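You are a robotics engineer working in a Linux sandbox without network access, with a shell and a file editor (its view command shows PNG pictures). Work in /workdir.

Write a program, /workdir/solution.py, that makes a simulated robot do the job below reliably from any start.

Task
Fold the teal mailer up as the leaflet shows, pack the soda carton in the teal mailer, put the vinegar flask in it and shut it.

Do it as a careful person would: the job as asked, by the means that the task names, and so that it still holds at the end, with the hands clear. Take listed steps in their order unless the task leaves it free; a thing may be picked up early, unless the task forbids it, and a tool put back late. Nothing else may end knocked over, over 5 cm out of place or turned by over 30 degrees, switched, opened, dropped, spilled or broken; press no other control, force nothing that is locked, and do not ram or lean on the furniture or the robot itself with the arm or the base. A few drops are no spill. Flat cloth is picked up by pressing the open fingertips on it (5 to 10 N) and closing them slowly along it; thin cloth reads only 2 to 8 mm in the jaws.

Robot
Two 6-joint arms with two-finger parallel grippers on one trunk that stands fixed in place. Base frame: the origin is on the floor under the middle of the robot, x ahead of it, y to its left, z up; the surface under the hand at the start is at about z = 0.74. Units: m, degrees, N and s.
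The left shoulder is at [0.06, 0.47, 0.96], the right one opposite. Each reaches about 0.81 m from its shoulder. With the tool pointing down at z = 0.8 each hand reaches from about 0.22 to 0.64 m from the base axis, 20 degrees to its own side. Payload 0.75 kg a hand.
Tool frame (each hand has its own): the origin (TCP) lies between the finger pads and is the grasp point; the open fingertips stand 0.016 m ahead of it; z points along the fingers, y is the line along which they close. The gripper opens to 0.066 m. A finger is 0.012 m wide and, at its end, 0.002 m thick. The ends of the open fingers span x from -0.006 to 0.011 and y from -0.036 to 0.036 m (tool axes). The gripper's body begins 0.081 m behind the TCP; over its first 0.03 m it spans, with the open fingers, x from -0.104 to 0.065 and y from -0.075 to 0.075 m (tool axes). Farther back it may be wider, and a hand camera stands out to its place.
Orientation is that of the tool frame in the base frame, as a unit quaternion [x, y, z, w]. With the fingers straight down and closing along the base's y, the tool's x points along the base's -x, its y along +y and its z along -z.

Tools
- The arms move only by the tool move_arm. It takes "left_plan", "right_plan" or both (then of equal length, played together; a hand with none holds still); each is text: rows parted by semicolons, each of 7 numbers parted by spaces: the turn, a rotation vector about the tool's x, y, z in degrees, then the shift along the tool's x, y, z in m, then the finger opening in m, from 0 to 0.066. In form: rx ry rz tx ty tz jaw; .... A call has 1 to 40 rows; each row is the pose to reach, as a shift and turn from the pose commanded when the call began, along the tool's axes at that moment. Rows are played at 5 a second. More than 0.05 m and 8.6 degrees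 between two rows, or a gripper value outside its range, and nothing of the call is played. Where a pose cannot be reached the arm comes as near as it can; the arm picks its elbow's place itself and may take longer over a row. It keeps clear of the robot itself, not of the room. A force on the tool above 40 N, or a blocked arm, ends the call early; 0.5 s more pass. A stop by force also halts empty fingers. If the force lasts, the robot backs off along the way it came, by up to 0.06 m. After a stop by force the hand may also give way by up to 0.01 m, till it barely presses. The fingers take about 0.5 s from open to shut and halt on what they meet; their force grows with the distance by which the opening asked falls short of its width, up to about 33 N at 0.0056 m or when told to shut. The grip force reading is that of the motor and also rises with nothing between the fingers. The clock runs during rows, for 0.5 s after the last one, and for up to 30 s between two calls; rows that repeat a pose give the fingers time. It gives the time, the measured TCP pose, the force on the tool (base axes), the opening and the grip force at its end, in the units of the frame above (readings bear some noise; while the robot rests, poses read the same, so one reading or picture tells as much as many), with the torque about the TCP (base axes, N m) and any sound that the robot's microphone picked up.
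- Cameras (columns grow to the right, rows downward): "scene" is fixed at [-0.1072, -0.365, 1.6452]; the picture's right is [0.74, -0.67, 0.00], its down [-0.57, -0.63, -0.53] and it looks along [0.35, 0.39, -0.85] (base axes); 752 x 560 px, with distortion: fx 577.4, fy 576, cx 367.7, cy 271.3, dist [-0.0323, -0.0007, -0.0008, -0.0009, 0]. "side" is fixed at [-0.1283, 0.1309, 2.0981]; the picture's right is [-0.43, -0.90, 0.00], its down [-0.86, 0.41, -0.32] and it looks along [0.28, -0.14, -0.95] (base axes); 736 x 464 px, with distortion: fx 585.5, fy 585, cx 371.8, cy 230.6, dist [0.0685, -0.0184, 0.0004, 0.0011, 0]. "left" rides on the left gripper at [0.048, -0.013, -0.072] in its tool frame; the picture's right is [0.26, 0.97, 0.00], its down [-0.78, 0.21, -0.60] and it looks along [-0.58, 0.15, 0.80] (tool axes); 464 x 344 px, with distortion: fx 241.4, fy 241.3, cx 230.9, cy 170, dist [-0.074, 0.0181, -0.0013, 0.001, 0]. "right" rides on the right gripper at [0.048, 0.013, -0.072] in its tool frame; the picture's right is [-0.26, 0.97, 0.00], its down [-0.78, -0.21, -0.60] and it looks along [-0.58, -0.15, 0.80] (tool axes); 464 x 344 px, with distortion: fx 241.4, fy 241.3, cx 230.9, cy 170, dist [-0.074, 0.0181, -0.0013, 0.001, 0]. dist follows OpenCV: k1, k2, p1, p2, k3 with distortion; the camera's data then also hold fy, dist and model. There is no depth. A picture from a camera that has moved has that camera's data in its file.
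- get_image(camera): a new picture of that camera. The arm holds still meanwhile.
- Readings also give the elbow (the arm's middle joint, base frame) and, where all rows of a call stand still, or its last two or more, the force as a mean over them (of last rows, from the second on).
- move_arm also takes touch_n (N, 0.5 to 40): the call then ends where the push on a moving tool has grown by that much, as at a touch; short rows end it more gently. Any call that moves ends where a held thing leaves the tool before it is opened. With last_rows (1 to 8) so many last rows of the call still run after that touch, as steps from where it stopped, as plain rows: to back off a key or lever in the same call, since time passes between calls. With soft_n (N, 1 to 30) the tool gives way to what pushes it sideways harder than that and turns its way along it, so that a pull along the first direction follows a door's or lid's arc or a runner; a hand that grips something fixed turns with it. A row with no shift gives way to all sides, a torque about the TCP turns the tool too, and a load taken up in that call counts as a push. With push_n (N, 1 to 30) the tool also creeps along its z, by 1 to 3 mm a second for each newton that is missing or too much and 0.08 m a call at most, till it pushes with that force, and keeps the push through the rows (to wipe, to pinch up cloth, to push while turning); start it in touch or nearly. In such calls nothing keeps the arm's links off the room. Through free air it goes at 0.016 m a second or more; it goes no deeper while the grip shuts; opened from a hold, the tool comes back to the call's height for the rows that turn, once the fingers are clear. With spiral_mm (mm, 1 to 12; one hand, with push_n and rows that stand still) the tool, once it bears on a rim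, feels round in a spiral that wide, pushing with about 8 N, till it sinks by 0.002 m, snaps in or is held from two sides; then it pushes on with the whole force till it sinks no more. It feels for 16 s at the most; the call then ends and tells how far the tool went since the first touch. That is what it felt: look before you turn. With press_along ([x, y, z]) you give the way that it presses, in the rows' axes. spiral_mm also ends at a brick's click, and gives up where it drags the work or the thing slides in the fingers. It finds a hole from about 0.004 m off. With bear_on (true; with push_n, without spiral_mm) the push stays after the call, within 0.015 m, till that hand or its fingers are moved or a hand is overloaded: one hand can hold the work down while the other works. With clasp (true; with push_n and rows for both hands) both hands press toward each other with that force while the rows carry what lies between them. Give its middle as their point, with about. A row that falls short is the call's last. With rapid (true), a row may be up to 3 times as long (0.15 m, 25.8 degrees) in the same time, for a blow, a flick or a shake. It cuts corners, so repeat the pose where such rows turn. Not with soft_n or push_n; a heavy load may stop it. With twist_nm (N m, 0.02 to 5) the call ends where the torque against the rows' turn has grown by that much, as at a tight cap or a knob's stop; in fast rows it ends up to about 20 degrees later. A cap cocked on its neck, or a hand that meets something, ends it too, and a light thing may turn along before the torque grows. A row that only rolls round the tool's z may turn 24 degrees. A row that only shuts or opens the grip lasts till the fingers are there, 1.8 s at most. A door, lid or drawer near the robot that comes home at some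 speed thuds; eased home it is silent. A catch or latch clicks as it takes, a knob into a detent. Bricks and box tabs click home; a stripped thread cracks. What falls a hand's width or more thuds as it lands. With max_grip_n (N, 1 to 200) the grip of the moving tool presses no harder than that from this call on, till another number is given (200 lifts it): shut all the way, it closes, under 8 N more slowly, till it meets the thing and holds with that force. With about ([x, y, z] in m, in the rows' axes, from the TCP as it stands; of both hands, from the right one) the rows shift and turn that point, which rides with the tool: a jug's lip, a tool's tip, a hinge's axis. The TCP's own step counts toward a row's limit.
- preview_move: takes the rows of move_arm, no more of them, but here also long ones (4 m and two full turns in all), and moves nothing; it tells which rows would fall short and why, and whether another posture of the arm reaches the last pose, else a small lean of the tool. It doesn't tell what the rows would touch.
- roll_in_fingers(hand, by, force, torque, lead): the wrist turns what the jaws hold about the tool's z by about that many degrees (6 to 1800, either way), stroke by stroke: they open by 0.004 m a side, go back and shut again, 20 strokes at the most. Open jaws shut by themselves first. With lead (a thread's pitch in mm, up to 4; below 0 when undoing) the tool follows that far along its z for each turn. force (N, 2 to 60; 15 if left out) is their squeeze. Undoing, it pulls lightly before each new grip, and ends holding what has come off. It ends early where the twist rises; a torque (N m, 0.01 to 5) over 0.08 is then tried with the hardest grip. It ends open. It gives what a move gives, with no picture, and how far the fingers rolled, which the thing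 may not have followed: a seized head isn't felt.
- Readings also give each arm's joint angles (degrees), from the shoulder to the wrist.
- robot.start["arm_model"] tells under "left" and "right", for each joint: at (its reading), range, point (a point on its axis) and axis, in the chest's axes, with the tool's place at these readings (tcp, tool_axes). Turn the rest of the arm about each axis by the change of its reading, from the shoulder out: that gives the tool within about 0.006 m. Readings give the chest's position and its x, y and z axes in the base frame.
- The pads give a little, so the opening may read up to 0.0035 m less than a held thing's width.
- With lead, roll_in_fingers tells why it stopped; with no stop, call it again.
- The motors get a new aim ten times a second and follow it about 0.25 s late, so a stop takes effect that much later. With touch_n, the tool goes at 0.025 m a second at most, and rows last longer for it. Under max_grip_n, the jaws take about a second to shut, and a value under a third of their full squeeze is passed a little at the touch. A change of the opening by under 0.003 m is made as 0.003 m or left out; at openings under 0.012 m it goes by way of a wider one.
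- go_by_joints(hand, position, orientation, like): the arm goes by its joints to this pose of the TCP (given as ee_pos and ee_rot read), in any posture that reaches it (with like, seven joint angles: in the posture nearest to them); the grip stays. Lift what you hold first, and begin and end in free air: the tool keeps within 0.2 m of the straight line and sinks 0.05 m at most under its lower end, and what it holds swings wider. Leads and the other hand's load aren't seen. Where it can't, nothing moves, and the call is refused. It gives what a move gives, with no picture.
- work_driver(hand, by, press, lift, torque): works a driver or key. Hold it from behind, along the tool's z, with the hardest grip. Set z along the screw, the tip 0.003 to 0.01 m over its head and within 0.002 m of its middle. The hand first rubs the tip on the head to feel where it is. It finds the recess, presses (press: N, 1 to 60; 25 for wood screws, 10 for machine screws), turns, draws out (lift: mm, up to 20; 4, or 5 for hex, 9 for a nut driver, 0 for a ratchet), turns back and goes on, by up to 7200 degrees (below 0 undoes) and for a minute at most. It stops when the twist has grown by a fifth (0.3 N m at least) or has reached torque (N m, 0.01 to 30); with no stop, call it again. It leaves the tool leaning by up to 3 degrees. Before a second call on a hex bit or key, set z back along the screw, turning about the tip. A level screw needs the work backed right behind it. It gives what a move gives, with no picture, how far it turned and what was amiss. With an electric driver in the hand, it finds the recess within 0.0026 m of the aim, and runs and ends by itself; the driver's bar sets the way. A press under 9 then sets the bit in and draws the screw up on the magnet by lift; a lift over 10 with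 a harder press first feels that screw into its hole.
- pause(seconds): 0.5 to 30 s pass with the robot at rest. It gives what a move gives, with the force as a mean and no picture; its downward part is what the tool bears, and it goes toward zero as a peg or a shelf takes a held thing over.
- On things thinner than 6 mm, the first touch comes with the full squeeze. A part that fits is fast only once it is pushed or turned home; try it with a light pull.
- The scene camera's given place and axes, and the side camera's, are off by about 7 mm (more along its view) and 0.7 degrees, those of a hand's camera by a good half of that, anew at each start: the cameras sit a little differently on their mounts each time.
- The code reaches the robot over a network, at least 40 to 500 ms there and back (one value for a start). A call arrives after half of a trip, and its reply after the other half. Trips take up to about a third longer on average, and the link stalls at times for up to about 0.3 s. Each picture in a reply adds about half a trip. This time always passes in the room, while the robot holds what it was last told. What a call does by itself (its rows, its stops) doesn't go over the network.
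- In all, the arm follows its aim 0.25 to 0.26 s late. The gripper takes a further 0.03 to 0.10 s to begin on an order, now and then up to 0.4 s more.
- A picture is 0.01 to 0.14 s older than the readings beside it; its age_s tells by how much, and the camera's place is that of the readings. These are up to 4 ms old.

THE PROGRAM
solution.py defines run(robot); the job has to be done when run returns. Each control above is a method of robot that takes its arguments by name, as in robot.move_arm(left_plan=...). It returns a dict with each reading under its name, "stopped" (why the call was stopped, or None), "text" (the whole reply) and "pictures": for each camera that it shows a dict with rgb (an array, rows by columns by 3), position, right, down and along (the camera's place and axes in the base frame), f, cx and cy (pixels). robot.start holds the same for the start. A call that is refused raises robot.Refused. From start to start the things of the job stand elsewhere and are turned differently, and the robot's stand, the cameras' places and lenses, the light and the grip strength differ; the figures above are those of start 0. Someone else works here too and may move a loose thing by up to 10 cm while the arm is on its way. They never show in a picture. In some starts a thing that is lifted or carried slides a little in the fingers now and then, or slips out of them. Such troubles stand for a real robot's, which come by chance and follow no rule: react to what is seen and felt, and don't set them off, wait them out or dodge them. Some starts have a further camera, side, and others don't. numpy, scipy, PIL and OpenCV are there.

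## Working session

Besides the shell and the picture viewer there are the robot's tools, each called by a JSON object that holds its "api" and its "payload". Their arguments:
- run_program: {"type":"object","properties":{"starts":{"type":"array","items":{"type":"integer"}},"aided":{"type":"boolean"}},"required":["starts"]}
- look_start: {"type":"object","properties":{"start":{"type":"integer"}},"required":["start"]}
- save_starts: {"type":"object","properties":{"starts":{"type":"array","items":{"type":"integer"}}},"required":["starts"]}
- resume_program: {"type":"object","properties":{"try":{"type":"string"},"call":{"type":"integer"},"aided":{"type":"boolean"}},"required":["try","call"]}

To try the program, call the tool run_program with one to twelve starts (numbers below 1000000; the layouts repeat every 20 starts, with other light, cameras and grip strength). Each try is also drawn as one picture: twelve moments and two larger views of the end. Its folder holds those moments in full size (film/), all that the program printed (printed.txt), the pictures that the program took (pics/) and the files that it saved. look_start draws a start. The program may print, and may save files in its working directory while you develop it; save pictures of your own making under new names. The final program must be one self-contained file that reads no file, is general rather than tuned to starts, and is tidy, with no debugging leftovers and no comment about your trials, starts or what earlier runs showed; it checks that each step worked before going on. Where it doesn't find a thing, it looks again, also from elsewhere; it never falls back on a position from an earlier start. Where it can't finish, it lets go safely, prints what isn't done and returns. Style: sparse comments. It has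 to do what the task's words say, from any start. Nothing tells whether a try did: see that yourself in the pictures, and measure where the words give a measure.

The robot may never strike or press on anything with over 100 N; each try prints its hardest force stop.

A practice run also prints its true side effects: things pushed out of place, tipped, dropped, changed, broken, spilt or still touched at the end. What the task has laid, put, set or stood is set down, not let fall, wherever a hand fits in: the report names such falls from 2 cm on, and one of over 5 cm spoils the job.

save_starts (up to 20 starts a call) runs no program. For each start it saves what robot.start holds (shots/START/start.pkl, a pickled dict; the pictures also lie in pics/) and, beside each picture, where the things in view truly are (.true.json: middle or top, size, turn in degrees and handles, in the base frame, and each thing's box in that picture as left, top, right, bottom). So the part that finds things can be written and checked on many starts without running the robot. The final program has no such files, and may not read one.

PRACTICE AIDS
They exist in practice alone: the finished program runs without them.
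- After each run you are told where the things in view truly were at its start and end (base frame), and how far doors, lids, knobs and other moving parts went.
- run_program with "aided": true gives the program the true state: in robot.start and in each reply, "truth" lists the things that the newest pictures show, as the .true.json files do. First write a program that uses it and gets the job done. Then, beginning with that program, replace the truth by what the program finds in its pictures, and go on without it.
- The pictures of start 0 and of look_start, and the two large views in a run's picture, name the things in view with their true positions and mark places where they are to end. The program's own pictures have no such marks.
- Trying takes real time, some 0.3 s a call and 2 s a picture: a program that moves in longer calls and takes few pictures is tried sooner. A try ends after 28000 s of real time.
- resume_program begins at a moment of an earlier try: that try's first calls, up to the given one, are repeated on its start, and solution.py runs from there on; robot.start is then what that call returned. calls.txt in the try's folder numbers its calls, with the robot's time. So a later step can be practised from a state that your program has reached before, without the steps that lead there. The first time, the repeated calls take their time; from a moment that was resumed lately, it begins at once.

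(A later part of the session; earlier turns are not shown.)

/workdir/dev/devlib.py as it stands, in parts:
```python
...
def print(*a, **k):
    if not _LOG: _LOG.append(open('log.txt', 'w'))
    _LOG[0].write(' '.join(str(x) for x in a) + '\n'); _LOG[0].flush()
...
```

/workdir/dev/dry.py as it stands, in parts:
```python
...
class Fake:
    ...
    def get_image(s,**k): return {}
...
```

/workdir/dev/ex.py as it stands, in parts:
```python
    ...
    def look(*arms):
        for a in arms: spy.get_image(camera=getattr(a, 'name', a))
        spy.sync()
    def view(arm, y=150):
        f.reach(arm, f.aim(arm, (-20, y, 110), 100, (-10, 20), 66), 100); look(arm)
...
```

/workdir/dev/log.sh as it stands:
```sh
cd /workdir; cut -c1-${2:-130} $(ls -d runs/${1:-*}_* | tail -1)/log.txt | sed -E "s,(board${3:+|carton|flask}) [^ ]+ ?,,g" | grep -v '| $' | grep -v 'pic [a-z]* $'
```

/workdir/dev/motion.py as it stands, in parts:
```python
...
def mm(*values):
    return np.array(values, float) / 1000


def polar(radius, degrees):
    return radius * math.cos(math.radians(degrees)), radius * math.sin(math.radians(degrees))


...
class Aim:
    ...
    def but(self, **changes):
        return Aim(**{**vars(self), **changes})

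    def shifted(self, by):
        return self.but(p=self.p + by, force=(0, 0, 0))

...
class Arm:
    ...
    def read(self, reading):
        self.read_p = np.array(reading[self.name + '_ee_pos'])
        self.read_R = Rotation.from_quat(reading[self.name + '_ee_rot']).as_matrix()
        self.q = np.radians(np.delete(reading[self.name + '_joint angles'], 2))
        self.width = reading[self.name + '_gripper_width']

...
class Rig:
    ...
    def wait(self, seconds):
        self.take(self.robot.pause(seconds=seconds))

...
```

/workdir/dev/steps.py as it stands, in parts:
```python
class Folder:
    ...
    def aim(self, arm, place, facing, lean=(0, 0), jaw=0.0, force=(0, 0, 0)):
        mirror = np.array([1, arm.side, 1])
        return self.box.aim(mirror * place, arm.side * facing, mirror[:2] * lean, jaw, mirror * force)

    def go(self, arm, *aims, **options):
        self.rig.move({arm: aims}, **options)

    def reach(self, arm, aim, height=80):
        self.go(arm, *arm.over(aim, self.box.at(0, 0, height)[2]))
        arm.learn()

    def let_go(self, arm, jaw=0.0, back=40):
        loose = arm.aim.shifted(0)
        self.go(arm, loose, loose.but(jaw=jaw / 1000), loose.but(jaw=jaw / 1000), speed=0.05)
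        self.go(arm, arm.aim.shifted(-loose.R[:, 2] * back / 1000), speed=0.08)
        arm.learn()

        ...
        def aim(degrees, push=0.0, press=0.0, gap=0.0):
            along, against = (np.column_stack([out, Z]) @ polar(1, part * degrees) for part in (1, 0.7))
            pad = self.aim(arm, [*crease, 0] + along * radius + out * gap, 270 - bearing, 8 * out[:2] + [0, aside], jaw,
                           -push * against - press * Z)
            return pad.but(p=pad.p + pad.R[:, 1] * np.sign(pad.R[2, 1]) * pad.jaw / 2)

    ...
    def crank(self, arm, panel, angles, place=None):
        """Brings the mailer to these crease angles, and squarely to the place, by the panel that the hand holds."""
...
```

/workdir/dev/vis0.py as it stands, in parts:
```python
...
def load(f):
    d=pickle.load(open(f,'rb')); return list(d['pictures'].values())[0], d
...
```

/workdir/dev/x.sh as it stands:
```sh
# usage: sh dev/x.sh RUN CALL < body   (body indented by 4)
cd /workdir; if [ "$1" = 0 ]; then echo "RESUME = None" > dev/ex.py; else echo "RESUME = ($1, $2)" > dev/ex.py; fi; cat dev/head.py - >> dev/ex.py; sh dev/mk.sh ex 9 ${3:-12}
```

```bash
cd /workdir; cat dev/ex.py; cat dev/mk.sh; cat dev/dry.py; cat dev/check.py; sh dev/log.sh 042 200 1; ls runs/042*/ runs/042*/film
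```

```text
RESUME = (40, 232)
def experiment(rig, spy):
    B, A, box = rig.left, rig.right, spy.box
    f = Folder(rig, box)
    def look(*arms):
        for a in arms: spy.get_image(camera=getattr(a, 'name', a))
        spy.sync()
    def view(arm, y=150):
        f.reach(arm, f.aim(arm, (-20, y, 110), 100, (-10, 20), 66), 100); look(arm)
    def stepwise(step, *args):
        go, reach = f.go, f.reach
        f.reach = lambda arm, aim, h=80: go(arm, *arm.over(aim, box.at(0, 0, h)[2]))
        f.go = lambda arm, *a, **k: [go(arm, x, **k) for x in a]
        step(*args); f.go, f.reach = go, reach
    ear = 'back ear', A.side
    f.let_go(B, 30, 40); view(B); view(A)
    f.take_tuck(B); look(A)
    f.go(B, B.aim.but(force=-2 * Z))
    f.crank(B, 'tuck', {'tuck': 40, 'lid': 10})
    f.crank(B, 'tuck', {'tuck': 90, 'lid': 35}); spy.get_image(camera=A.name)
    f.crank(B, 'tuck', {'tuck': 110, 'lid': 52}); spy.get_image(camera=A.name)
    f.crank(B, 'tuck', {'tuck': 110, 'lid': 65}); spy.get_image(camera=A.name)
    f.crank(B, 'tuck', {'tuck': 106, 'lid': 72}); look(A)
    f.press_lid(A, 72, 0, True)
    f.let_go(B, 8, 45); view(B, 180)
    f.press_lid(A, 82); f.press_lid(A, 90); f.press_lid(A, 90, 5); f.press_lid(A, 91, 12); rig.wait(6)
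    f.let_go(A, 0, 40); look(B); view(A)
cd /workdir; cat dev/motion.py dev/model.py dev/steps.py dev/devlib.py dev/$1.py > solution.py; python3 dev/dry.py ${2:-9} 2>&1 | grep -v "${ALL:-^[0-9]* . f[+-]-[a-zA-Z ]* -\?[0-9]\(; . f[+-]-[a-zA-Z ]* -\?[0-9]\)*$}" | tail -${3:-40}
import sys, pickle, importlib.util, os, json, glob
import numpy as np, cv2
sys.path.insert(0,'/workdir/dev'); import check
from scipy.spatial.transform import Rotation
spec=importlib.util.spec_from_file_location('solution','/workdir/solution.py'); S=importlib.util.module_from_spec(spec); spec.loader.exec_module(S)
rigs=[]; oi=S.Rig.__init__
def ni(self,*a): oi(self,*a); rigs.append(self)
S.Rig.__init__=ni
played={}; orows=S.Arm.rows
def nrows(self,aims): played[self.name]=aims; return orows(self,aims)
S.Arm.rows=nrows
DRAW=[int(x) for x in os.environ.get('DRAW','').split(',') if x]; ims=[]; told={}
class Fake:
    fake=1
    def __init__(s,n):
        s.start=pickle.load(open(f'/workdir/shots/{n}/start.pkl','rb')); s.start.pop('arm_model'); s.t=0
        s.start['truth']=[t for f in glob.glob(f'/workdir/shots/{n}/pics/*.true.json') for t in json.load(open(f))['things']]
    def move_arm(s,**k):
        r=dict(s.start); r.pop('truth'); rig=rigs[-1]; spy=rig.robot; n=0
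        for key,v in k.items():
            if key.endswith('_plan'):
                A=np.array([[float(x) for x in row.split()] for row in ('0 0 0 0 0 0 0;'+v).split(';')]); R=Rotation.from_rotvec(A[:,:3],degrees=True)
                assert np.degrees((R[:-1].inv()*R[1:]).magnitude()).max()<8.6 and np.linalg.norm(np.diff(A[:,3:6],axis=0),axis=1).max()<0.05, 'row too long'
                n=len(A)-1
        for h,a in rig.arms.items():
            if h+'_plan' in k:
                Q=np.degrees([a.joints_for(x) for x in played[h]]); mg=np.minimum(Q-np.degrees(S.LIMITS[:,0]),np.degrees(S.LIMITS[:,1])-Q).min(0)
                if Q[:,4].min()<17 or mg.min()<6 or Q[:,2].min()<35: print(spy.n+1,h,'JOINTS q5min %.0f q3min %.0f margins'%(Q[:,4].min(),Q[:,2].min()),mg.round())
        if n and not os.environ.get('NOCHECK'):
            worst={}
            for i in sorted({*range(n-1,-1,-3)}):
                aims={h:(played[h][i] if h+'_plan' in k else a.aim) for h,a in rig.arms.items()}
                for key,d in check.clearances(S,aims,spy.box if i==n-1 else None).items(): worst[key]=min(worst.get(key,999),d)
            lim=lambda key: 2 if key[1][0]=='f' and key[2] not in ('plate',) and key[2][:5]!='right' else 20 if key[2][:5]=='right' else 10
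            w={key:round(d) for key,d in worst.items() if d<lim(key) and key[2]!='base'}
            new={key:d for key,d in w.items() if told.get(key)!=d}; told.clear(); told.update(w)
            if new: print(spy.n+1,'; '.join(f'{a[0]} {b}-{c} {d}' for (a,b,c),d in new.items()))
        if spy.n+1 in DRAW: ims.append(check.draw(S,{h:a.aim for h,a in rig.arms.items()},spy.box))
        s.t+=k.get('seconds') or n*0.2+0.9; r['time']=s.t
        for a in rig.arms.values():
            r[a.name+'_joint angles']=np.insert(np.degrees(a.wanted),2,0); r[a.name+'_gripper_width']=a.aim.jaw
        return r
    pause=move_arm
    def get_image(s,**k): return {}
os.makedirs('/tmp/dry',exist_ok=True); os.chdir('/tmp/dry')
f=Fake(int(sys.argv[1]) if len(sys.argv)>1 else 9)
try: S.run(f)
finally:
    if ims: cv2.imwrite('/tmp/d.png',np.vstack(ims))
print('dry ok',round(f.t),'s',rigs[-1].robot.n,'calls')
"""Offline clearance model of the grippers (mm, from the fingertips; d = distance behind the tips)."""
import numpy as np, cv2
def boxpts(lo,hi,step=4):
    ax=[np.linspace(a,b,max(2,int((b-a)/step)+1)) for a,b in zip(lo,hi)]; out=[]
    for k in range(3):
        for v in (lo[k],hi[k]):
            g=list(ax); g[k]=np.array([v]); out.append(np.stack(np.meshgrid(*g,indexing='ij'),-1).reshape(-1,3))
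    return np.vstack(out)
BOXES={'rail':((-35.5,-75,-121),(19.5,75,-91)),'d405':((-112.5,-22,-151),(-57.5,22,-106)),'cam':((38,-24,-105),(62.5,24,-80)),
       'mount':((-60,-18,-150),(45,18,-105)),'motor':((-25,-30,-216),(25,30,-121))}
FIX={k:boxpts(*v) for k,v in BOXES.items()}
def finger(sign,jaw):
    out=[]
    for d in np.arange(0,92,2.0):
        t=np.interp(d,[0,20,40,70,92],[2,9,18,26,28]); w=np.interp(d,[0,65,92],[4,28,28])
        for y in np.linspace(0,t,max(2,int(t/3)+1)):
            ww=w*(1-0.5*y/t) if d>10 else w
            xs=np.linspace(-ww,ww,max(3,int(ww/1.5))) if y in (0,t) else (-ww,ww)
            out+=[(x,sign*(jaw/2+y),-d) for x in xs]
    return np.array(out)
F0={s:finger(s,0) for s in (1,-1)}
def parts(aim):
    j=aim.jaw*1000
    P=dict(FIX); P['f+']=F0[1]+[0,j/2,0]; P['f-']=F0[-1]-[0,j/2,0]
    return {k:aim.p+v@aim.R.T/1000 for k,v in P.items()}
def polydist(q,poly):
    a=poly[:,:2]; b=np.roll(a,-1,0); e=b-a; w=q[:,None,:2]-a
    t=np.clip((w*e).sum(-1)/(e*e).sum(-1),0,1); d=np.linalg.norm(w-t[...,None]*e,axis=-1).min(1)
    cross=((a[:,1]>q[:,None,1])!=(b[:,1]>q[:,None,1]))&(q[:,None,0]<a[:,0]+(q[:,None,1]-a[:,1])*e[:,0]/np.where(e[:,1]==0,1,e[:,1]))
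    d[cross.sum(1)%2==1]=0
    return np.hypot(d,q[:,2])-0.0015
def boxdist(q,lo,hi):
    d=np.maximum(np.array(lo)-q,q-np.array(hi)); return np.where(d.max(1)>0,np.linalg.norm(np.maximum(d,0),axis=1),d.max(1))
def clearances(S,aims,box):
    """{(hand, part, obstacle): mm}"""
    from scipy.spatial import cKDTree
    out={}; PP={h:parts(a) for h,a in aims.items()}; F=box.frames() if box else {}
    for h,P in PP.items():
        for k,q in P.items():
            if k[0]!='f': out[h,k,'board']=q[:,2].min()-0.749
            out[h,k,'plate']=boxdist(q,(-0.3,-0.6,0.783),(0.178,0.6,0.833)).min()
            lo,hi=q.min(0),q.max(0)
            for n,(R,p) in F.items():
                poly=S.PANELS[n][3]; W=poly@R.T+p
                if np.any(W.min(0)>hi+0.015) or np.any(W.max(0)<lo-0.015): continue
                out[h,k,n if isinstance(n,str) else n[0]+'LR'[n[1]<0]]=polydist((q-p)@R,poly).min()
    if len(PP)==2:
        for k,q in PP['left'].items():
            T=cKDTree(q[::2])
            for k2,q2 in PP['right'].items():
                if np.any(q.min(0)>q2.max(0)+0.03) or np.any(q.max(0)<q2.min(0)-0.03): continue
                out['left',k,'right '+k2]=T.query(q2[::2],distance_upper_bound=0.05)[0].min()
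    return {k:v*1000 for k,v in out.items()}
def draw(S,aims,box,views=((0,90),(180,15),(270,15)),size=420,scale=900):
    ims=[]; c=box.p+[0,0,0.07]
    for az,el in views:
        n=S.turn(S.Z,az)@S.turn(S.Y,-el)@S.X; u=S.turn(S.Z,az)@S.Y; 
        if el==90: u=-S.Y
        v=np.cross(n,u); im=np.full((size,size,3),235,np.uint8)
        px=lambda P:np.stack([size/2+scale*(P-c)@u,size/2-scale*(P-c)@v],-1).round().astype(np.int32)
        items=[]
        B=np.array([[x,y,z] for x in (0.0,0.178) for y in (-.6,.6) for z in (.783,.833)])
        cv2.polylines(im,[cv2.convexHull(px(B))],True,(150,150,150))
        for name,(R,p) in box.frames().items():
            W=S.PANELS[name][3]@R.T+p; items.append(((W@n).mean(),px(W),(170,160,40) if R[:,2]@n>0 else (110,100,20)))
        for h,a in aims.items():
            for k,q in parts(a).items(): items.append(((q@n).mean(),cv2.convexHull(px(q)),(60,60,200) if h=='right' else (60,160,60)))
        for _,p,col in sorted(items,key=lambda t:t[0]):
            ov=im.copy(); cv2.fillPoly(ov,[p],col); im=cv2.addWeighted(im,.5,ov,.5,0); cv2.polylines(im,[p],True,(0,0,0),1,cv2.LINE_AA)
        ims.append(im)
    return np.hstack(ims)
233 l 77,45,188 e -1,-1,-4 F -1,2,0 w 29.8/0 | TF 1 LLW 98 LID -9 RWT 82 RLW 96 ROW 90 LWT 82 BW 90 LIW 98 LOW 90 LFE 90 tilt 0/0 bo
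234 l 82,63,224 e 0,1,0 F 1,-1,-4 w 29.8/0 | FW 90
236 pic left RFE 90 RIW 97 RBE 90
238 pic right LBE 90
242 l 78,67,189 e 1,-1,2 F -6,4,6 w 1.8/33 | LID -10
245 l 22,67,182 e -1,-1,2 F 5,-3,-1 w 1.9/33 | TF 37 LID 12 box 356,1,1.0
246 l -23,67,139 e -3,0,-4 F 6,-2,0 w 1.9/34 | LLW 97 TF 75 LID 42 tilt 5/5 box 372,1,0.5
248 l -36,67,109 e -3,0,-2 F 2,0,3 w 1.9/33 | LLW 96 TF 76 LID 50 tilt 33/31 box 385,-0,0.0
249 pic right tilt 34/31 
250 l -44,67,87 e -3,0,-2 F 1,0,4 w 1.9/33 | TF 75 LID 56 tilt 42/38 box 376,-0,-0.5
251 pic right TF 74 box 375,-0,0.0
252 l -48,67,74 e -4,0,-1 F 2,1,4 w 1.8/33 | TF 70 LID 59 tilt 46/41 box 370,-1,0.0
254 r -24,-15,108 e -2,1,0 F 0,-1,3 w 0.0/23 | BW 91 tilt 47/41 box 369,-1,-0.5
255 r -24,-15,88 e 3,4,15 F 0,0,14 w 0.0/23 | LID 64 TF 67 tilt 45/40 box 371,3,1.5
256 l -62,68,74 e -3,2,-8 F 2,1,-3 w 8.1/2 | LID 67 LLW 97 TF 46 tilt 44/39 box 372,3,1.0
257 l -63,112,82 e 0,0,1 F 2,-4,-7 w 7.7/0 | LID 71 LLW 96 TF 42 tilt 46/40 box 367,7,0.5
258 l -20,180,110 e 0,-1,1 F 8,-4,-3 w 65.5/0 | LID 72 box 369,7,1.0
259 pic left box 368,7,0.5
260 r -28,-15,73 e 3,-1,3 F -4,-7,4 w 0.0/24 | LID 80 tilt 41/37 box 376,7,0.5
261 r -29,-15,62 e 2,-1,2 F 0,-1,4 w 0.0/24 | TF 43 LID 78 tilt 0/0 box 429,8,0.5
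262 r -29,-15,62 e -1,-2,-4 F 2,2,3 w 0.0/24 | TF 44 LID 79
263 r -28,-15,60 e -5,-7,-13 F 0,-1,3 w 0.0/24 | TF 46 LID 81 
265 r -28,-15,60 e -5,-5,-12 F -1,-3,-3 w 0.0/23 | TF 48 LID 80 
266 r -28,-25,99 e 2,1,2 F 6,10,-2 w 0.0/23 | LID 60 
268 r -20,-150,110 e 1,-1,-1 F 7,7,-4 w 66.0/0 | TF 42 LID 50 box 443,-0,10.0
runs/042_start9/:
calls.txt
film
film.png
hist.pkl
log.txt
p236.pkl
p238.pkl
p243.pkl
p247.pkl
p249.pkl
p251.pkl
p253.pkl
p259.pkl
p267.pkl
p269.pkl
pics
printed.txt
solution.py

runs/042_start9/film:
00_484s.png
01_484s.png
02_510s.png
03_510s.png
04_510s.png
05_539s.png
06_539s.png
07_570s.png
08_570s.png
09_570s.png
10_591s.png
11_591s.png
```

```bash
cd /workdir; sh dev/log.sh 040 200 1; cat dev/e14.py; cat dev/e16_pack.py; python3 - <<'E'
import json,glob
d=json.load(open(glob.glob('shots/9/pics/*scene*.true.json')[0]))
for t in (d if isinstance(d,list) else d.get('things',d)):
    print({k:v for k,v in t.items() if k not in ('box',)}) if ('lid' in t['name'] or 'tuck' in t['name'] or t['name']=='teal mailer' or 'front wall' in t['name']) else None
E
```

```text
206 r 86,-68,232 e 0,1,-1 F -12,-10,-3 w 43.9/0 | LID -9 RWT 82 LLW -1 RBE 90 LWT 82 BW 89 RIW 97 ROW 90 LOW 90 LBE 90 tilt 0/0 box 360,3,1.5
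207 r 79,-45,188 e -1,1,0 F 1,2,4 w 43.9/0 | RFE 90 
210 l -20,150,110 e 0,-2,0 F -4,6,0 w 63.7/0 | LFE 90 LIW 98 FW 90
211 pic left LID -10
212 l 89,159,119 e 1,1,1 F -1,-1,3 w 0.0/26 | BW 90
213 l 54,76,125 e 0,-1,1 F -8,8,3 w 43.9/0 | LLW 114 box 356,1,4.0
214 l 66,53,123 e 1,2,0 F -10,6,3 w 8.0/1 | LLW 172 TF 2 LID -12 box 359,1,1.5
216 l 53,139,126 e 1,0,2 F 8,-4,-6 w 47.1/0 | LLW 98
217 r 79,-45,188 e -2,2,-3 F 0,-1,2 w 29.8/0 | TF 1 LID -9
221 l 83,68,232 e -1,-1,1 F -10,8,-3 w 44.1/0 | box 359,0,1.5
223 l 77,45,188 e -1,0,-2 F -2,2,1 w 1.8/33 | tilt 0/1
224 l 77,45,188 e 0,0,-3 F 1,1,8 w 1.8/33 | TF 2 LID -10 tilt 0/0
227 r 54,-76,126 e -2,1,-1 F -8,-6,2 w 43.9/1 | RLW 112 LID -11 box 355,2,-0.5
228 r 66,-53,123 e -2,0,-2 F -10,-7,3 w 7.8/1 | RLW 172 TF 3 box 357,1,1.0
230 r 53,-139,126 e 0,0,-3 F 8,5,-5 w 47.7/0 | RLW 96
233 l 66,45,167 e 3,1,4 F 0,2,12 w 1.8/33 | TF 90 LID -4 BW 89 tilt 5/5 box 363,-0,1.5
235 l 61,45,181 e 0,0,0 F -1,-1,2 w 1.9/34 | TF 54 LID -8 BW 90 tilt 0/0 box 358,-0,1.5
236 l 61,45,181 e 1,0,1 F 0,-2,-4 w 29.8/0 | TF 52
243 l 74,20,157 e 2,0,1 F 10,-7,-2 w 0.0/26 | LID -3
244 l 49,20,150 e 4,-1,5 F 10,-6,0 w 0.0/26 | LID 9 BW 91
245 l 29,20,135 e 7,0,9 F 9,-3,2 w 0.0/26 | LID 20
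246 l 10,20,115 e 3,-4,11 F 3,-1,6 w 0.0/25 | LID 37 box 359,-3,1.5
247 l -6,20,96 e 7,0,6 F 4,-1,5 w 0.0/26 | LID 58 box 358,-3,1.5
248 l -14,20,73 e 2,-2,4 F 3,-1,6 w 0.0/26 | LID 83
250 l -4,20,102 e 1,0,0 F -1,0,-6 w 0.0/26 | LID 59
251 l 23,20,133 e 0,-1,0 F 0,0,-6 w 0.0/26 | LID 50
255 l -31,10,113 e -2,-1,-1 F 8,-12,0 w 57.3/1 | LID 56
256 l -30,10,102 e -4,-2,-1 F 1,-5,-2 w 49.5/0 | TF 55 LID 66 LLW 97 box 362,-3,1.5
257 l -26,10,95 e -4,-2,0 F 3,-10,-1 w 40.8/1 | LID 72 BW 90 box 372,-4,1.0
258 l -29,10,88 e -2,-2,0 F 1,-1,4 w 40.6/0 | LID 75 box 374,-4,1.0
259 l -32,10,80 e 0,-1,1 F 1,-1,4 w 40.6/0 | LID 78 BW 91
260 l -37,10,75 e 0,1,0 F -4,8,2 w 40.7/0 | TF 52 box 375,-4,1.0
261 l -40,10,69 e 1,0,1 F -5,9,2 w 40.7/0 | LID 84
262 l -40,10,62 e 1,-1,6 F -7,10,8 w 40.4/0 | TF 43 FW 91 LID 86
263 l -40,10,62 e 1,-1,6 F -5,8,12 w 40.4/0 | TF 42
264 l -40,10,62 e 1,0,6 F -4,4,14 w 40.3/0 | TF 38 LID 87
265 l -40,10,62 e 2,-1,5 F -3,6,20 w 40.1/0 | TF 34
268 l -58,20,121 e 0,1,-1 F 0,-1,-5 w 40.6/0 | TF 41 LID 57 box 375,-5,1.0
269 l -20,150,110 e 2,0,0 F 7,-6,-2 w 66.0/0 | TF 48 LID 54 box 376,-4,0.5
RESUME = None
def experiment(rig, spy):
    B, A, box = rig.left, rig.right, spy.box
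    f = Folder(rig, box)
    def look(*arms):
        for a in arms: spy.get_image(camera=getattr(a, 'name', a))
        spy.sync()
    def view(arm):
        f.reach(arm, f.aim(arm, (-20, 150, 110), 100, (-10, 20), 66), 100); look(arm)
    ear = 'back ear', A.side
    f.pin(A, 42, 15); look(B)
    f.back_ear(B); f.let_go(A); view(A)
    f.pin(B, 42, 15); look(A)
    f.back_ear(A); f.let_go(B); view(B)
    f.take_back(A)
    f.crank(A, ear, {'back': 80}, np.array([0.365, -0.02, 0.749]))
    f.crank(A, ear, {'back': 31}, np.array([0.34, -0.02, 0.749]))
    f.crank(A, ear, {'base': 31})
    f.take_front(B)
    f.let_go(A, 30, 55)
    f.reach(A, f.aim(A, (0, 170, 140), 100, (-5, 20), 66), 100)
    f.crank(B, 'front', {'base': 0, 'front': 90, 'back': 31}, np.array([0.365, 0, 0.749]))
    f.crank(B, 'front', {'front': 120})
    f.crank(B, 'front', {'front': 75})
    f.let_go(B, 40, 45); look(A)
    f.pin(A, 22, 32, (0, 21)); look(B)
    f.front_wall(B); spy.sync()
    f.front_ear(B); view(B)
    f.hold_front(B); f.let_go(A, 0, 80); f.reach(A, f.aim(A, (0, 300, 130), 100, (0, 10), 66))
    f.heel_over(B); view(A)
    f.hold_back(A)
    f.let_go(B, 30, 45); view(B)
    f.crank(A, ear, {'back': 92, ear: 90})
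    f.go(A, A.aim.but(force=-12 * Z)); look(B)
    go = f.go
    def go2(arm, *a, **k):
        for x in a: go(arm, x, **k)
    f.reach = lambda arm, aim, h=80: go(arm, *arm.over(aim, box.at(0, 0, h)[2]))
    f.go = go2
    f.side_wall(B)
    f.go = go
    f.let_go(B, 30, 70); view(B)
RESUME = (37, 175)
def experiment(rig, spy):
    B, A, box = rig.left, rig.right, spy.box
    f = Folder(rig, box)
    def look(*arms):
        for a in arms: spy.get_image(camera=getattr(a, 'name', a))
        spy.sync()
    def view(arm):
        f.reach(arm, f.aim(arm, (-20, 150, 110), 100, (-10, 20), 66), 100); look(arm)
    def stepwise(step, *args):
        go, reach = f.go, f.reach
        f.reach = lambda arm, aim, h=80: go(arm, *arm.over(aim, box.at(0, 0, h)[2]))
        f.go = lambda arm, *a, **k: [go(arm, x, **k) for x in a]
        step(*args); f.go, f.reach = go, reach
    ear = 'back ear', A.side
    for arm, name, y, w in ((B, 'soda carton', 30, 0.055), (A, 'vinegar flask', 34, 0.046)):
        t = spy.truth[name]
        other = A if arm is B else B
        f.reach(other, f.aim(other, (0, 300, 130), 100, (0, 10), 66))
        facing = arm.side * ((arm.side * t['yaw'] - 10) % 180 + 10)
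        grip = Aim([*t['centre'][:2], 0.749 + 0.008], turn(Z, facing) @ upright(0, (-8, 0)), OPEN)
        f.reach(arm, grip.shifted(mm(0, 0, 45)), 110); look(arm)
        f.go(arm, grip, speed=0.06)
        f.go(arm, grip.but(jaw=0), max_grip_n=10)
        f.go(arm, arm.aim.shifted(mm(0, 0, 15)), speed=0.06); look(arm); rig.wait(1)
        put = f.aim(arm, (2, y, 11), 0, (-8, 0))
        near = f.aim(arm, (-10, 200, 25), 0, (-8, 0))
        f.go(arm, *arm.swing(arm.aim, near), near.shifted(mm(0, 0, 60)), f.aim(arm, (-10, y, 85), 0, (-8, 0)), put.shifted(mm(0, 0, 65))); look(arm)
        f.go(arm, put, speed=0.05)
        f.go(arm, put.but(jaw=w + 0.006), max_grip_n=200)
        f.go(arm, arm.aim.shifted(mm(0, 0, 70)), speed=0.08)
        view(arm)
{'name': 'teal mailer', 'centre': [0.342, -0.02, 0.75], 'size': [0.186, 0.113, 0.003], 'yaw': -90.0, 'tilt': 0, 'foot_top_z': [0.749, 0.752]}
{'name': 'teal mailer front wall', 'centre': [0.256, -0.02, 0.75], 'moves': 'turns', 'axis': [0.0, 1.0, 0.0], 'pivot': [0.285, -0.02, 0.75], 'now': 0.0, 'shut_open': [90.0, 0.0]}
{'name': 'teal mailer right lid wing', 'centre': [0.513, -0.124, 0.75], 'handles': [[0.525, -0.144, 0.75]], 'moves': 'turns', 'axis': [-1.0, 0.0, 0.0], 'pivot': [0.511, -0.102, 0.75], 'now': 0.0, 'shut_open': [90.0, 0.0]}
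```

```bash
cd /workdir; cat dev/mont.py; python3 dev/mont.py 042 3 1.0 'p238' 'p243' 'p247' 'p249' 'p259' 'p269'
```

```text
import sys, pickle, glob, os
import numpy as np, cv2
# usage: mont.py run cols scale names...
run=sorted(glob.glob('/workdir/runs/%03d_*'%int(sys.argv[1])))[0] if sys.argv[1]!='last' else sorted(glob.glob('/workdir/runs/*'))[-1]
cols=int(sys.argv[2]); sc=float(sys.argv[3]); ims=[]
for n in sys.argv[4:]:
    for f in sorted(glob.glob(f'{run}/{n}.pkl'),key=os.path.getmtime) or sorted(glob.glob(f'{run}/{n}.png')):
        if f.endswith('pkl'):
            d=pickle.load(open(f,'rb')); cam,p=list(d['pictures'].items())[0]; im=p['rgb'][:,:,::-1]
        else:
            im=cv2.imread(f); cam=f.split('_')[-1][:-4]
        if cam in('left','right'): im=im[::-1,::-1]
        W,H=int(464*sc),int(344*sc)
        k=min(W/im.shape[1],H/im.shape[0])
        im=cv2.resize(np.ascontiguousarray(im),None,fx=k,fy=k,interpolation=cv2.INTER_AREA if k<1 else cv2.INTER_CUBIC)
        im=(255*(im/255.)**0.7).astype(np.uint8)
        o=np.zeros((H,W,3),np.uint8); o[:im.shape[0],:im.shape[1]]=im[:H,:W]
        cv2.putText(o,os.path.basename(f)[:-4],(4,14),0,0.5,(0,255,255),1); ims.append(o)
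while len(ims)%cols: ims.append(ims[0]*0)
cv2.imwrite('/tmp/a.png',np.vstack([np.hstack(ims[i:i+cols]) for i in range(0,len(ims),cols)]))
```

View /tmp/a.png

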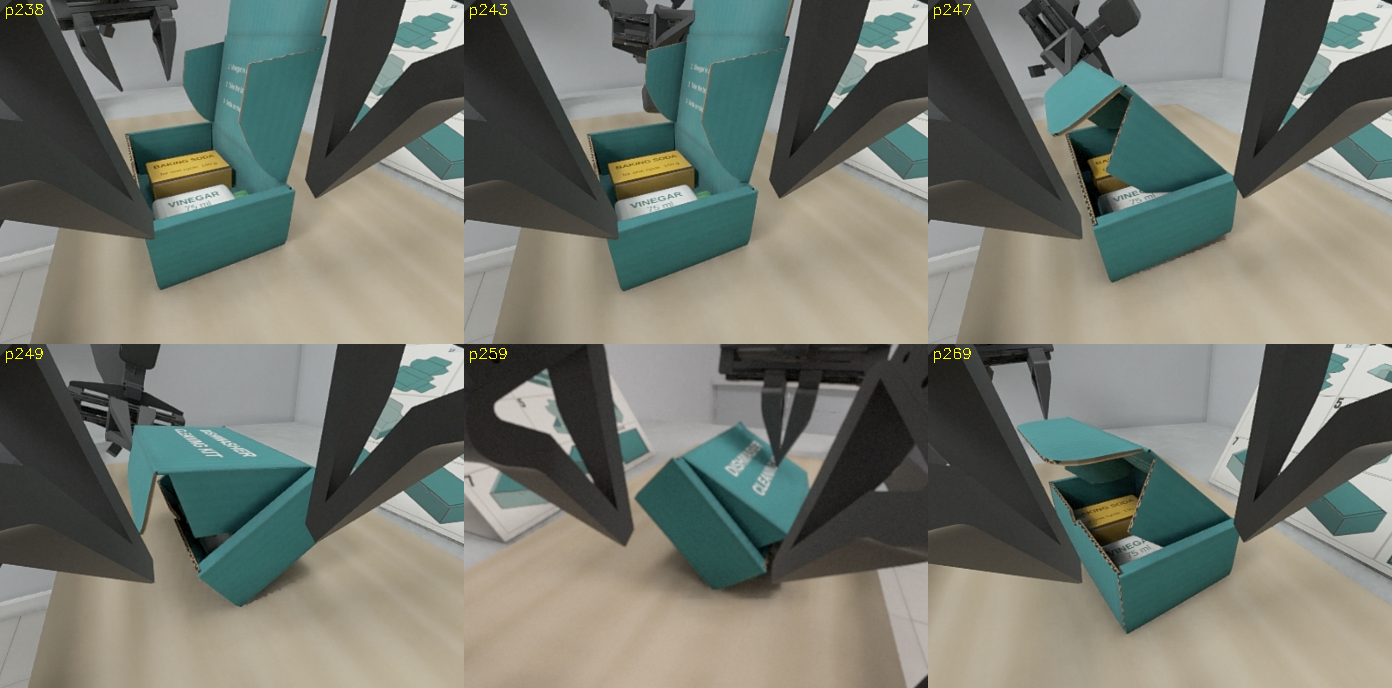

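View /workdir/start0/pics/000_scene.png

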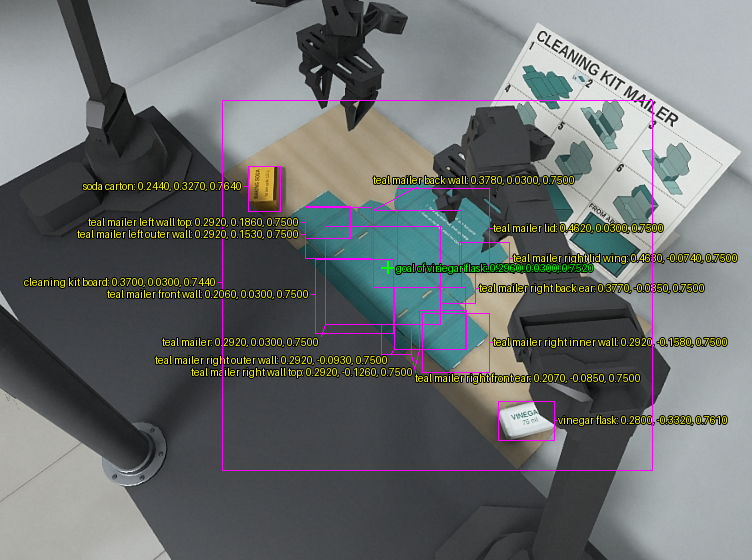

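```bash
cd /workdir
python3 - <<'E'
s=open('dev/steps.py').read()
s+='''
    def steady(self, arm):
        """Both fingertips bear on top of a side wall, clear of the lid's way."""
        down = self.aim(arm, (-5, 87, 64), 270, (0, 45), 60)
        self.reach(arm, down.shifted(mm(0, 15 * arm.side, 15)), 100)
        self.go(arm, down.shifted(mm(0, 0, 6)), down, down.but(force=-18 * Z), speed=0.03)

    def cage(self, arm, lid, tuck, lean, grip=38, gap=1.0):
        """The open jaws astride the lid's ridge, one fingertip on the tuck flap and one on the lid."""
        along = lambda degrees: np.array(polar(1, 90 + degrees))
        ridge = (56.5, 60) + 110.5 * along(lid)
        front = ridge + grip * along(lid + tuck) + polar(1.5, lid + tuck)
        across, out = np.array(polar(1, -lean)), np.array(polar(1, lid))
        jaw = np.clip(((ridge - front) @ out + 1.5 + gap) / (across @ out), 46, 66)
        x, z = front + across * jaw / 2
        return self.aim(arm, (x, 0, z + 1.4), 90, (lean, 20), jaw)
'''
open('dev/steps.py','w').write(s)
E
sh dev/x.sh 40 232 30 <<'EOF'
    f.steady(A); spy.get_image(camera=A.name)
    f.go(B, B.aim.but(force=-1 * Z))
    f.crank(B, 'tuck', {'tuck': 97, 'lid': -17}); rig.wait(2)
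    f.crank(B, 'tuck', {'tuck': 52, 'lid': -6})
    f.let_go(B, 30, 45); look(A)
    f.reach(B, f.cage(B, -8, 52, 0).shifted(mm(0, 0, 20)), 200)
    for lid, tuck, lean in ((-8, 52, 0), (0, 70, 0), (10, 82, 0), (25, 88, 0), (38, 96, 0), (48, 108, -4), (55, 109, -10), (61, 109, -15), (67, 107, -18)):
        box.angles.update(lid=lid, tuck=tuck)
        f.go(B, f.cage(B, lid, tuck, lean), speed=0.04)
    spy.get_image(camera=A.name)
    def push(a, lid, force=0):
        box.angles.update(lid=lid, tuck=min(104, 180 - lid))
        z, x = polar(a, lid); dx, dz = polar(30, 18)
        f.go(B, f.aim(B, (56.5 - x - dx, 0, 63 + z - dz), 90, (-18, 20), 60, -force * Z), speed=0.04)
    push(72, 68); push(85, 76); push(88, 84); push(88, 90); push(88, 91, 8); rig.wait(6)
    f.let_go(B, 60, 50); f.let_go(A, 60, 40); view(A); view(B)
EOF
```

```text
dry ok 71 s 267 calls
```

{"api": "resume_program", "payload": {"try": "040_start9", "call": 232, "aided": true}}

```text
start 9: the program ran to its end; ended at 599 s after 35 calls; force stops 0; side effects: none; picture: runs/043_start9/film.png
truly, at the start (base frame, m): teal mailer middle [0.342, -0.02, 0.75], turned -90.0 degrees; soda carton middle [0.42, 0.328, 0.764], turned 124.0 degrees; teal mailer inside top [0.346, -0.02, 0.752], turned -90.0 degrees; vinegar flask middle [0.389, -0.374, 0.761], turned -18.0 degrees; teal mailer left wall top middle [0.342, 0.136, 0.75], turned to -0.0 degrees (shut 90.0, open 0.0); teal mailer left inner wall middle [0.342, 0.168, 0.75], turned to -0.0 degrees (shut 90.0, open 0.0); teal mailer left outer wall middle [0.342, 0.103, 0.75], turned to 0.0 degrees (shut 90.0, open 0.0); teal mailer left front ear middle [0.257, 0.095, 0.75], turned to -0.0 degrees (shut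 90.0, open 0.0); teal mailer left back ear middle [0.427, 0.095, 0.75], turned to 0.0 degrees (shut 90.0, open 0.0); teal mailer right inner wall middle [0.342, -0.208, 0.75], turned to -0.0 degrees (shut 90.0, open 0.0); teal mailer right wall top middle [0.342, -0.176, 0.75], turned to -0.0 degrees (shut 90.0, open 0.0); teal mailer right back ear middle [0.427, -0.135, 0.75], turned to 0.0 degrees (shut 90.0, open 0.0); teal mailer right outer wall middle [0.342, -0.143, 0.75], turned to 0.0 degrees (shut 90.0, open 0.0); teal mailer front wall middle [0.256, -0.02, 0.75], turned to 0.0 degrees (shut 90.0, open 0.0); teal mailer back wall middle [0.428, -0.02, 0.75], turned to -0.0 degrees (shut 90.0, open 0.0); teal mailer right lid wing middle [0.513, -0.124, 0.75], turned to 0.0 degrees (shut 90.0, open 0.0)
truly, at the end (base frame, m): teal mailer middle [0.362, 0.006, 0.75], turned -92.0 degrees; soda carton middle [0.366, 0.038, 0.767], turned -2.0 degrees; teal mailer inside top [0.366, 0.006, 0.752], turned -92.0 degrees; vinegar flask middle [0.361, -0.028, 0.764], turned -3.0 degrees; teal mailer left lid wing middle [0.364, 0.085, 0.825], turned to 97.4 degrees (shut 90.0, open 0.0); teal mailer left wall top middle [0.366, 0.096, 0.81], turned to 81.5 degrees (shut 90.0, open 0.0); teal mailer right lid wing middle [0.357, -0.074, 0.825], turned to 96.1 degrees (shut 90.0, open 0.0); teal mailer right wall top middle [0.359, -0.084, 0.81], turned to 82.6 degrees (shut 90.0, open 0.0); teal mailer left front ear middle [0.335, 0.097, 0.778], turned to 89.5 degrees (shut 90.0, open 0.0); teal mailer left outer wall middle [0.366, 0.099, 0.78], turned to 89.6 degrees (shut 90.0, open 0.0); teal mailer left inner wall middle [0.366, 0.092, 0.782], turned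 to 97.7 degrees (shut 90.0, open 0.0); teal mailer right outer wall middle [0.358, -0.088, 0.78], turned to 89.6 degrees (shut 90.0, open 0.0); teal mailer right inner wall middle [0.359, -0.08, 0.781], turned to 96.7 degrees (shut 90.0, open 0.0); teal mailer tuck flap middle [0.305, 0.008, 0.866], turned to 53.3 degrees (shut 90.0, open 0.0); teal mailer lid middle [0.374, 0.005, 0.842], turned to 53.7 degrees (shut 90.0, open 0.0); teal mailer front wall middle [0.306, 0.008, 0.78], turned to 90.6 degrees (shut 90.0, open 0.0)
truly, parts that move: teal mailer left wall top turns from 90 (shut) to 0 (open) degrees: -0 at the start, -0 to 81.5 on the way, 81.5 at the end; teal mailer left inner wall turns from 90 (shut) to 0 (open) degrees: -0 at the start, -0 to 97.8 on the way, 97.7 at the end; teal mailer left outer wall turns from 90 (shut) to 0 (open) degrees: 0 at the start, 0 to 89.6 on the way, 89.6 at the end; teal mailer left front ear turns from 90 (shut) to 0 (open) degrees: -0 at the start, -0 to 89.5 on the way, 89.5 at the end; teal mailer left back ear turns from 90 (shut) to 0 (open) degrees: 0 at the start, 0 to 0 on the way, 0 at the end; teal mailer right inner wall turns from 90 (shut) to 0 (open) degrees: -0 at the start, -0 to 96.7 on the way, 96.7 at the end; teal mailer right wall top turns from 90 (shut) to 0 (open) degrees: -0 at the start, -0 to 82.6 on the way, 82.6 at the end; teal mailer right back ear turns from 90 (shut) to 0 (open) degrees: 0 at the start, 0 to 0 on the way, 0 at the end
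```

```bash
cd /workdir; sh dev/log.sh '*' 200 1; python3 dev/mont.py last 3 0.9 'p2*'
```

```text
233 r -5,-102,79 e -1,1,-1 F 2,0,3 w 59.7/0 | RWT 82 TF 3 ROW 90 RIW 97 RLW 96 LLW 98 LID -11 FW 90 BW 90 LWT 82 LIW 98 tilt 0/0 box
236 l 77,45,188 e -1,0,-2 F -6,6,1 w 1.8/33 | TF 2 LID -10
237 l 70,45,166 e 0,0,6 F -5,7,11 w 1.9/33 | TF 90 LID -7 BW 86 box 359,1,-0.5
239 l 53,45,182 e 1,0,0 F -1,-1,0 w 1.8/33 | TF 50 LID -4 BW 90 
240 l 53,45,182 e 1,0,1 F 0,-1,-2 w 29.9/0 | LID -6
243 l 70,0,219 e 0,0,1 F -13,12,-4 w 44.9/0 | TF 47 LID -8
244 l 70,0,199 e 1,-1,3 F 12,-14,3 w 44.9/0 | TF 49 LID -7 box 360,1,-0.5
245 l 44,0,186 e 3,1,4 F 12,-11,2 w 44.8/0 | TF 57 LID 2 BW 91
246 l 22,0,170 e 5,1,7 F 10,-9,3 w 44.9/0 | TF 72 LID 11
247 l -3,0,148 e 4,1,8 F 8,-7,2 w 45.0/0 | TF 80 LID 25
248 l -14,0,123 e -3,-1,4 F -1,1,6 w 51.4/2 | TF 88 LID 40
249 l -15,0,103 e -6,-3,3 F 0,-1,6 w 54.8/1 | RWT 83 TF 98 LID 51
250 l -19,0,93 e -5,-3,2 F 4,-7,1 w 54.8/2 | TF 100 LID 57 LOW 90
251 l -21,0,85 e -5,-3,3 F 3,-8,0 w 54.7/1 | TF 101 LID 61
252 l -22,0,76 e -5,-6,8 F -2,0,11 w 58.6/3 | TF 99 FW 91
254 l -39,0,81 e -1,-3,4 F 6,-8,-2 w 61.1/0 | TF 81 LID 64
255 l -55,0,74 e 6,-1,5 F 7,-9,-2 w 58.5/0 | TF 62 LID 72
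256 l -60,0,63 e 5,-1,3 F 2,1,5 w 58.5/1 | TF 57 LID 82
257 l -60,0,54 e 5,-1,5 F 1,1,9 w 58.4/0 | TF 51 LID 86
258 l -60,0,52 e 4,0,6 F 0,5,12 w 59.1/2 | TF 42
260 l -60,0,52 e 5,0,5 F 0,0,9 w 58.7/2 | TF 39 LID 87
261 l -75,17,97 e 2,-1,1 F 4,-8,-4 w 58.3/1 | TF 46 LID 66
262 r -3,-88,64 e 4,1,3 F 0,-1,4 w 59.6/0 | LLW 97 box 360,3,0.0
266 l -20,150,110 e 0,-1,-1 F 4,-7,-3 w 64.2/0 | TF 53 LID 54 BW 90 box 362,6,-2.5
```

View /tmp/a.png

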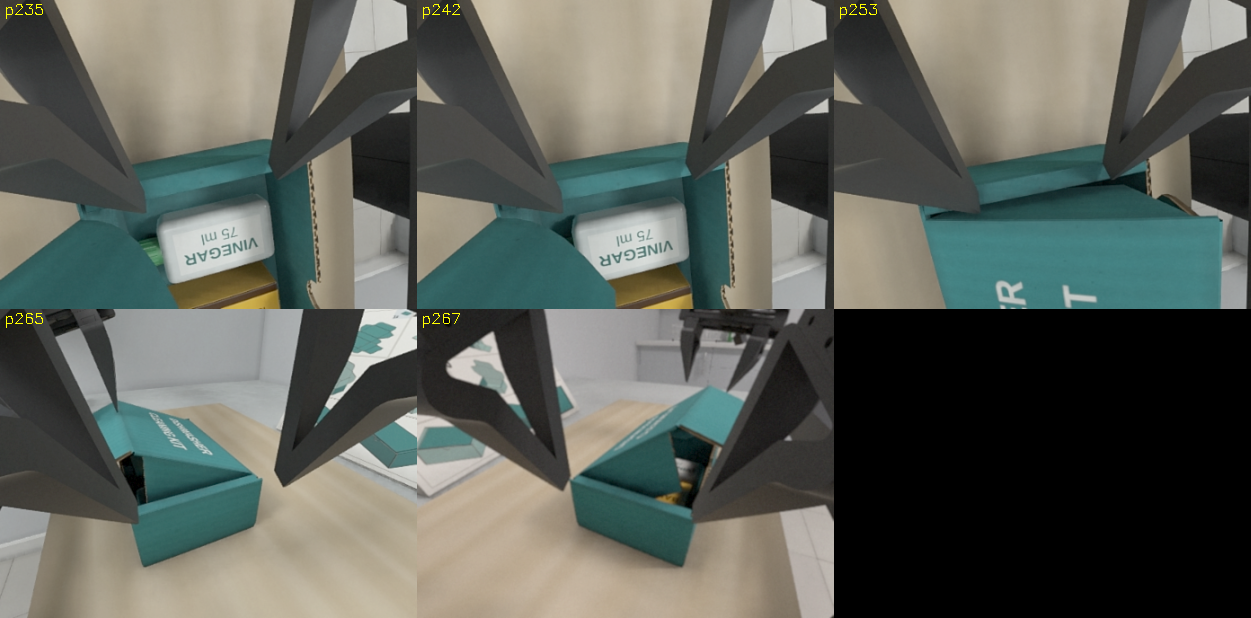

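```bash
cd /workdir; python3 - <<'E'
s=open('dev/steps.py').read()
s=s.replace("def cage(self, arm, lid, tuck, lean, grip=38, gap=1.0):","def cage(self, arm, lid, tuck, lean, push=0.0, grip=38, gap=1.0):")
s=s.replace("return self.aim(arm, (x, 0, z + 1.4), 90, (lean, 20), jaw)","down, ahead = polar(push, lid)\n        return self.aim(arm, (x, 0, z + 1.4), 90, (lean, 20), jaw, (ahead, 0, -down))")
open('dev/steps.py','w').write(s)
E
sh dev/x.sh 43 244 30 <<'EOF'
    for lid, tuck, lean, push in ((0, 70, 0, 2), (10, 82, 0, 3), (25, 88, 0, 4), (38, 96, 0, 4.5), (47, 110, -4, 5), (53, 112, -10, 5), (59, 112, -15, 5), (65, 109, -18, 4)):
        box.angles.update(lid=lid, tuck=tuck)
        f.go(B, f.cage(B, lid, tuck, lean, push), speed=0.04)
    spy.get_image(camera=A.name)
    def push(a, lid, force=0):
        box.angles.update(lid=lid, tuck=min(104, 180 - lid))
        z, x = polar(a, lid); dx, dz = polar(30, 18)
        f.go(B, f.aim(B, (56.5 - x - dx, 0, 63 + z - dz), 90, (-18, 20), 60, -force * Z), speed=0.04)
    push(72, 68, 2); push(85, 76, 3); push(88, 84, 3); push(88, 90, 3); push(88, 91, 8); rig.wait(6)
    f.let_go(B, 60, 50); f.let_go(A, 60, 40); view(A); view(B)
EOF
```

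```text
dry ok 43 s 267 calls
```

{"api": "resume_program", "payload": {"try": "043_start9", "call": 244, "aided": true}}

```text
start 9: the program ran to its end; ended at 598 s after 23 calls; force stops 0; side effects: none; picture: runs/044_start9/film.png
truly, at the start (base frame, m): teal mailer middle [0.342, -0.02, 0.75], turned -90.0 degrees; soda carton middle [0.42, 0.328, 0.764], turned 124.0 degrees; teal mailer inside top [0.346, -0.02, 0.752], turned -90.0 degrees; vinegar flask middle [0.389, -0.374, 0.761], turned -18.0 degrees; teal mailer left wall top middle [0.342, 0.136, 0.75], turned to -0.0 degrees (shut 90.0, open 0.0); teal mailer left inner wall middle [0.342, 0.168, 0.75], turned to -0.0 degrees (shut 90.0, open 0.0); teal mailer left outer wall middle [0.342, 0.103, 0.75], turned to 0.0 degrees (shut 90.0, open 0.0); teal mailer left front ear middle [0.257, 0.095, 0.75], turned to -0.0 degrees (shut 90.0, open 0.0); teal mailer left back ear middle [0.427, 0.095, 0.75], turned to 0.0 degrees (shut 90.0, open 0.0); teal mailer right inner wall middle [0.342, -0.208, 0.75], turned to -0.0 degrees (shut 90.0, open 0.0); teal mailer right wall top middle [0.342, -0.176, 0.75], turned to -0.0 degrees (shut 90.0, open 0.0); teal mailer right back ear middle [0.427, -0.135, 0.75], turned to 0.0 degrees (shut 90.0, open 0.0); teal mailer right outer wall middle [0.342, -0.143, 0.75], turned to 0.0 degrees (shut 90.0, open 0.0); teal mailer front wall middle [0.256, -0.02, 0.75], turned to 0.0 degrees (shut 90.0, open 0.0); teal mailer back wall middle [0.428, -0.02, 0.75], turned to -0.0 degrees (shut 90.0, open 0.0); teal mailer right lid wing middle [0.513, -0.124, 0.75], turned to 0.0 degrees (shut 90.0, open 0.0)
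truly, at the end (base frame, m): teal mailer middle [0.359, 0.003, 0.75], turned -90.0 degrees; soda carton middle [0.362, 0.035, 0.767], turned 1.0 degrees; teal mailer inside top [0.363, 0.003, 0.752], turned -90.0 degrees; vinegar flask middle [0.36, -0.03, 0.764], turned 0.0 degrees; teal mailer left wall top middle [0.358, 0.093, 0.81], turned to 81.5 degrees (shut 90.0, open 0.0); teal mailer right wall top middle [0.359, -0.087, 0.81], turned to 82.6 degrees (shut 90.0, open 0.0); teal mailer left outer wall middle [0.358, 0.097, 0.78], turned to 89.6 degrees (shut 90.0, open 0.0); teal mailer left inner wall middle [0.358, 0.089, 0.782], turned to 97.7 degrees (shut 90.0, open 0.0); teal mailer right outer wall middle [0.359, -0.09, 0.78], turned to 89.6 degrees (shut 90.0, open 0.0); teal mailer left lid wing middle [0.359, 0.083, 0.786], turned to 96.5 degrees (shut 90.0, open 0.0); teal mailer right inner wall middle [0.359, -0.083, 0.781], turned to 96.7 degrees (shut 90.0, open 0.0); teal mailer right lid wing middle [0.36, -0.077, 0.786], turned to 96.2 degrees (shut 90.0, open 0.0); teal mailer lid middle [0.359, 0.003, 0.807], turned to 91.1 degrees (shut 90.0, open 0.0); teal mailer tuck flap middle [0.305, 0.003, 0.779], turned to 88.4 degrees (shut 90.0, open 0.0); teal mailer front wall middle [0.302, 0.003, 0.78], turned to 89.2 degrees (shut 90.0, open 0.0); teal mailer back wall middle [0.415, 0.003, 0.78], turned to 91.2 degrees (shut 90.0, open 0.0)
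truly, parts that move: teal mailer left wall top turns from 90 (shut) to 0 (open) degrees: -0 at the start, -0 to 81.5 on the way, 81.5 at the end; teal mailer left inner wall turns from 90 (shut) to 0 (open) degrees: -0 at the start, -0 to 97.8 on the way, 97.7 at the end; teal mailer left outer wall turns from 90 (shut) to 0 (open) degrees: 0 at the start, 0 to 89.6 on the way, 89.6 at the end; teal mailer left front ear turns from 90 (shut) to 0 (open) degrees: -0 at the start, -0 to 89.5 on the way, 89.5 at the end; teal mailer left back ear turns from 90 (shut) to 0 (open) degrees: 0 at the start, 0 to 89.5 on the way, 89.5 at the end; teal mailer right inner wall turns from 90 (shut) to 0 (open) degrees: -0 at the start, -0 to 96.7 on the way, 96.7 at the end; teal mailer right wall top turns from 90 (shut) to 0 (open) degrees: -0 at the start, -0 to 82.6 on the way, 82.6 at the end; teal mailer right back ear turns from 90 (shut) to 0 (open) degrees: 0 at the start, 0 to 0 on the way, 0 at the end
```

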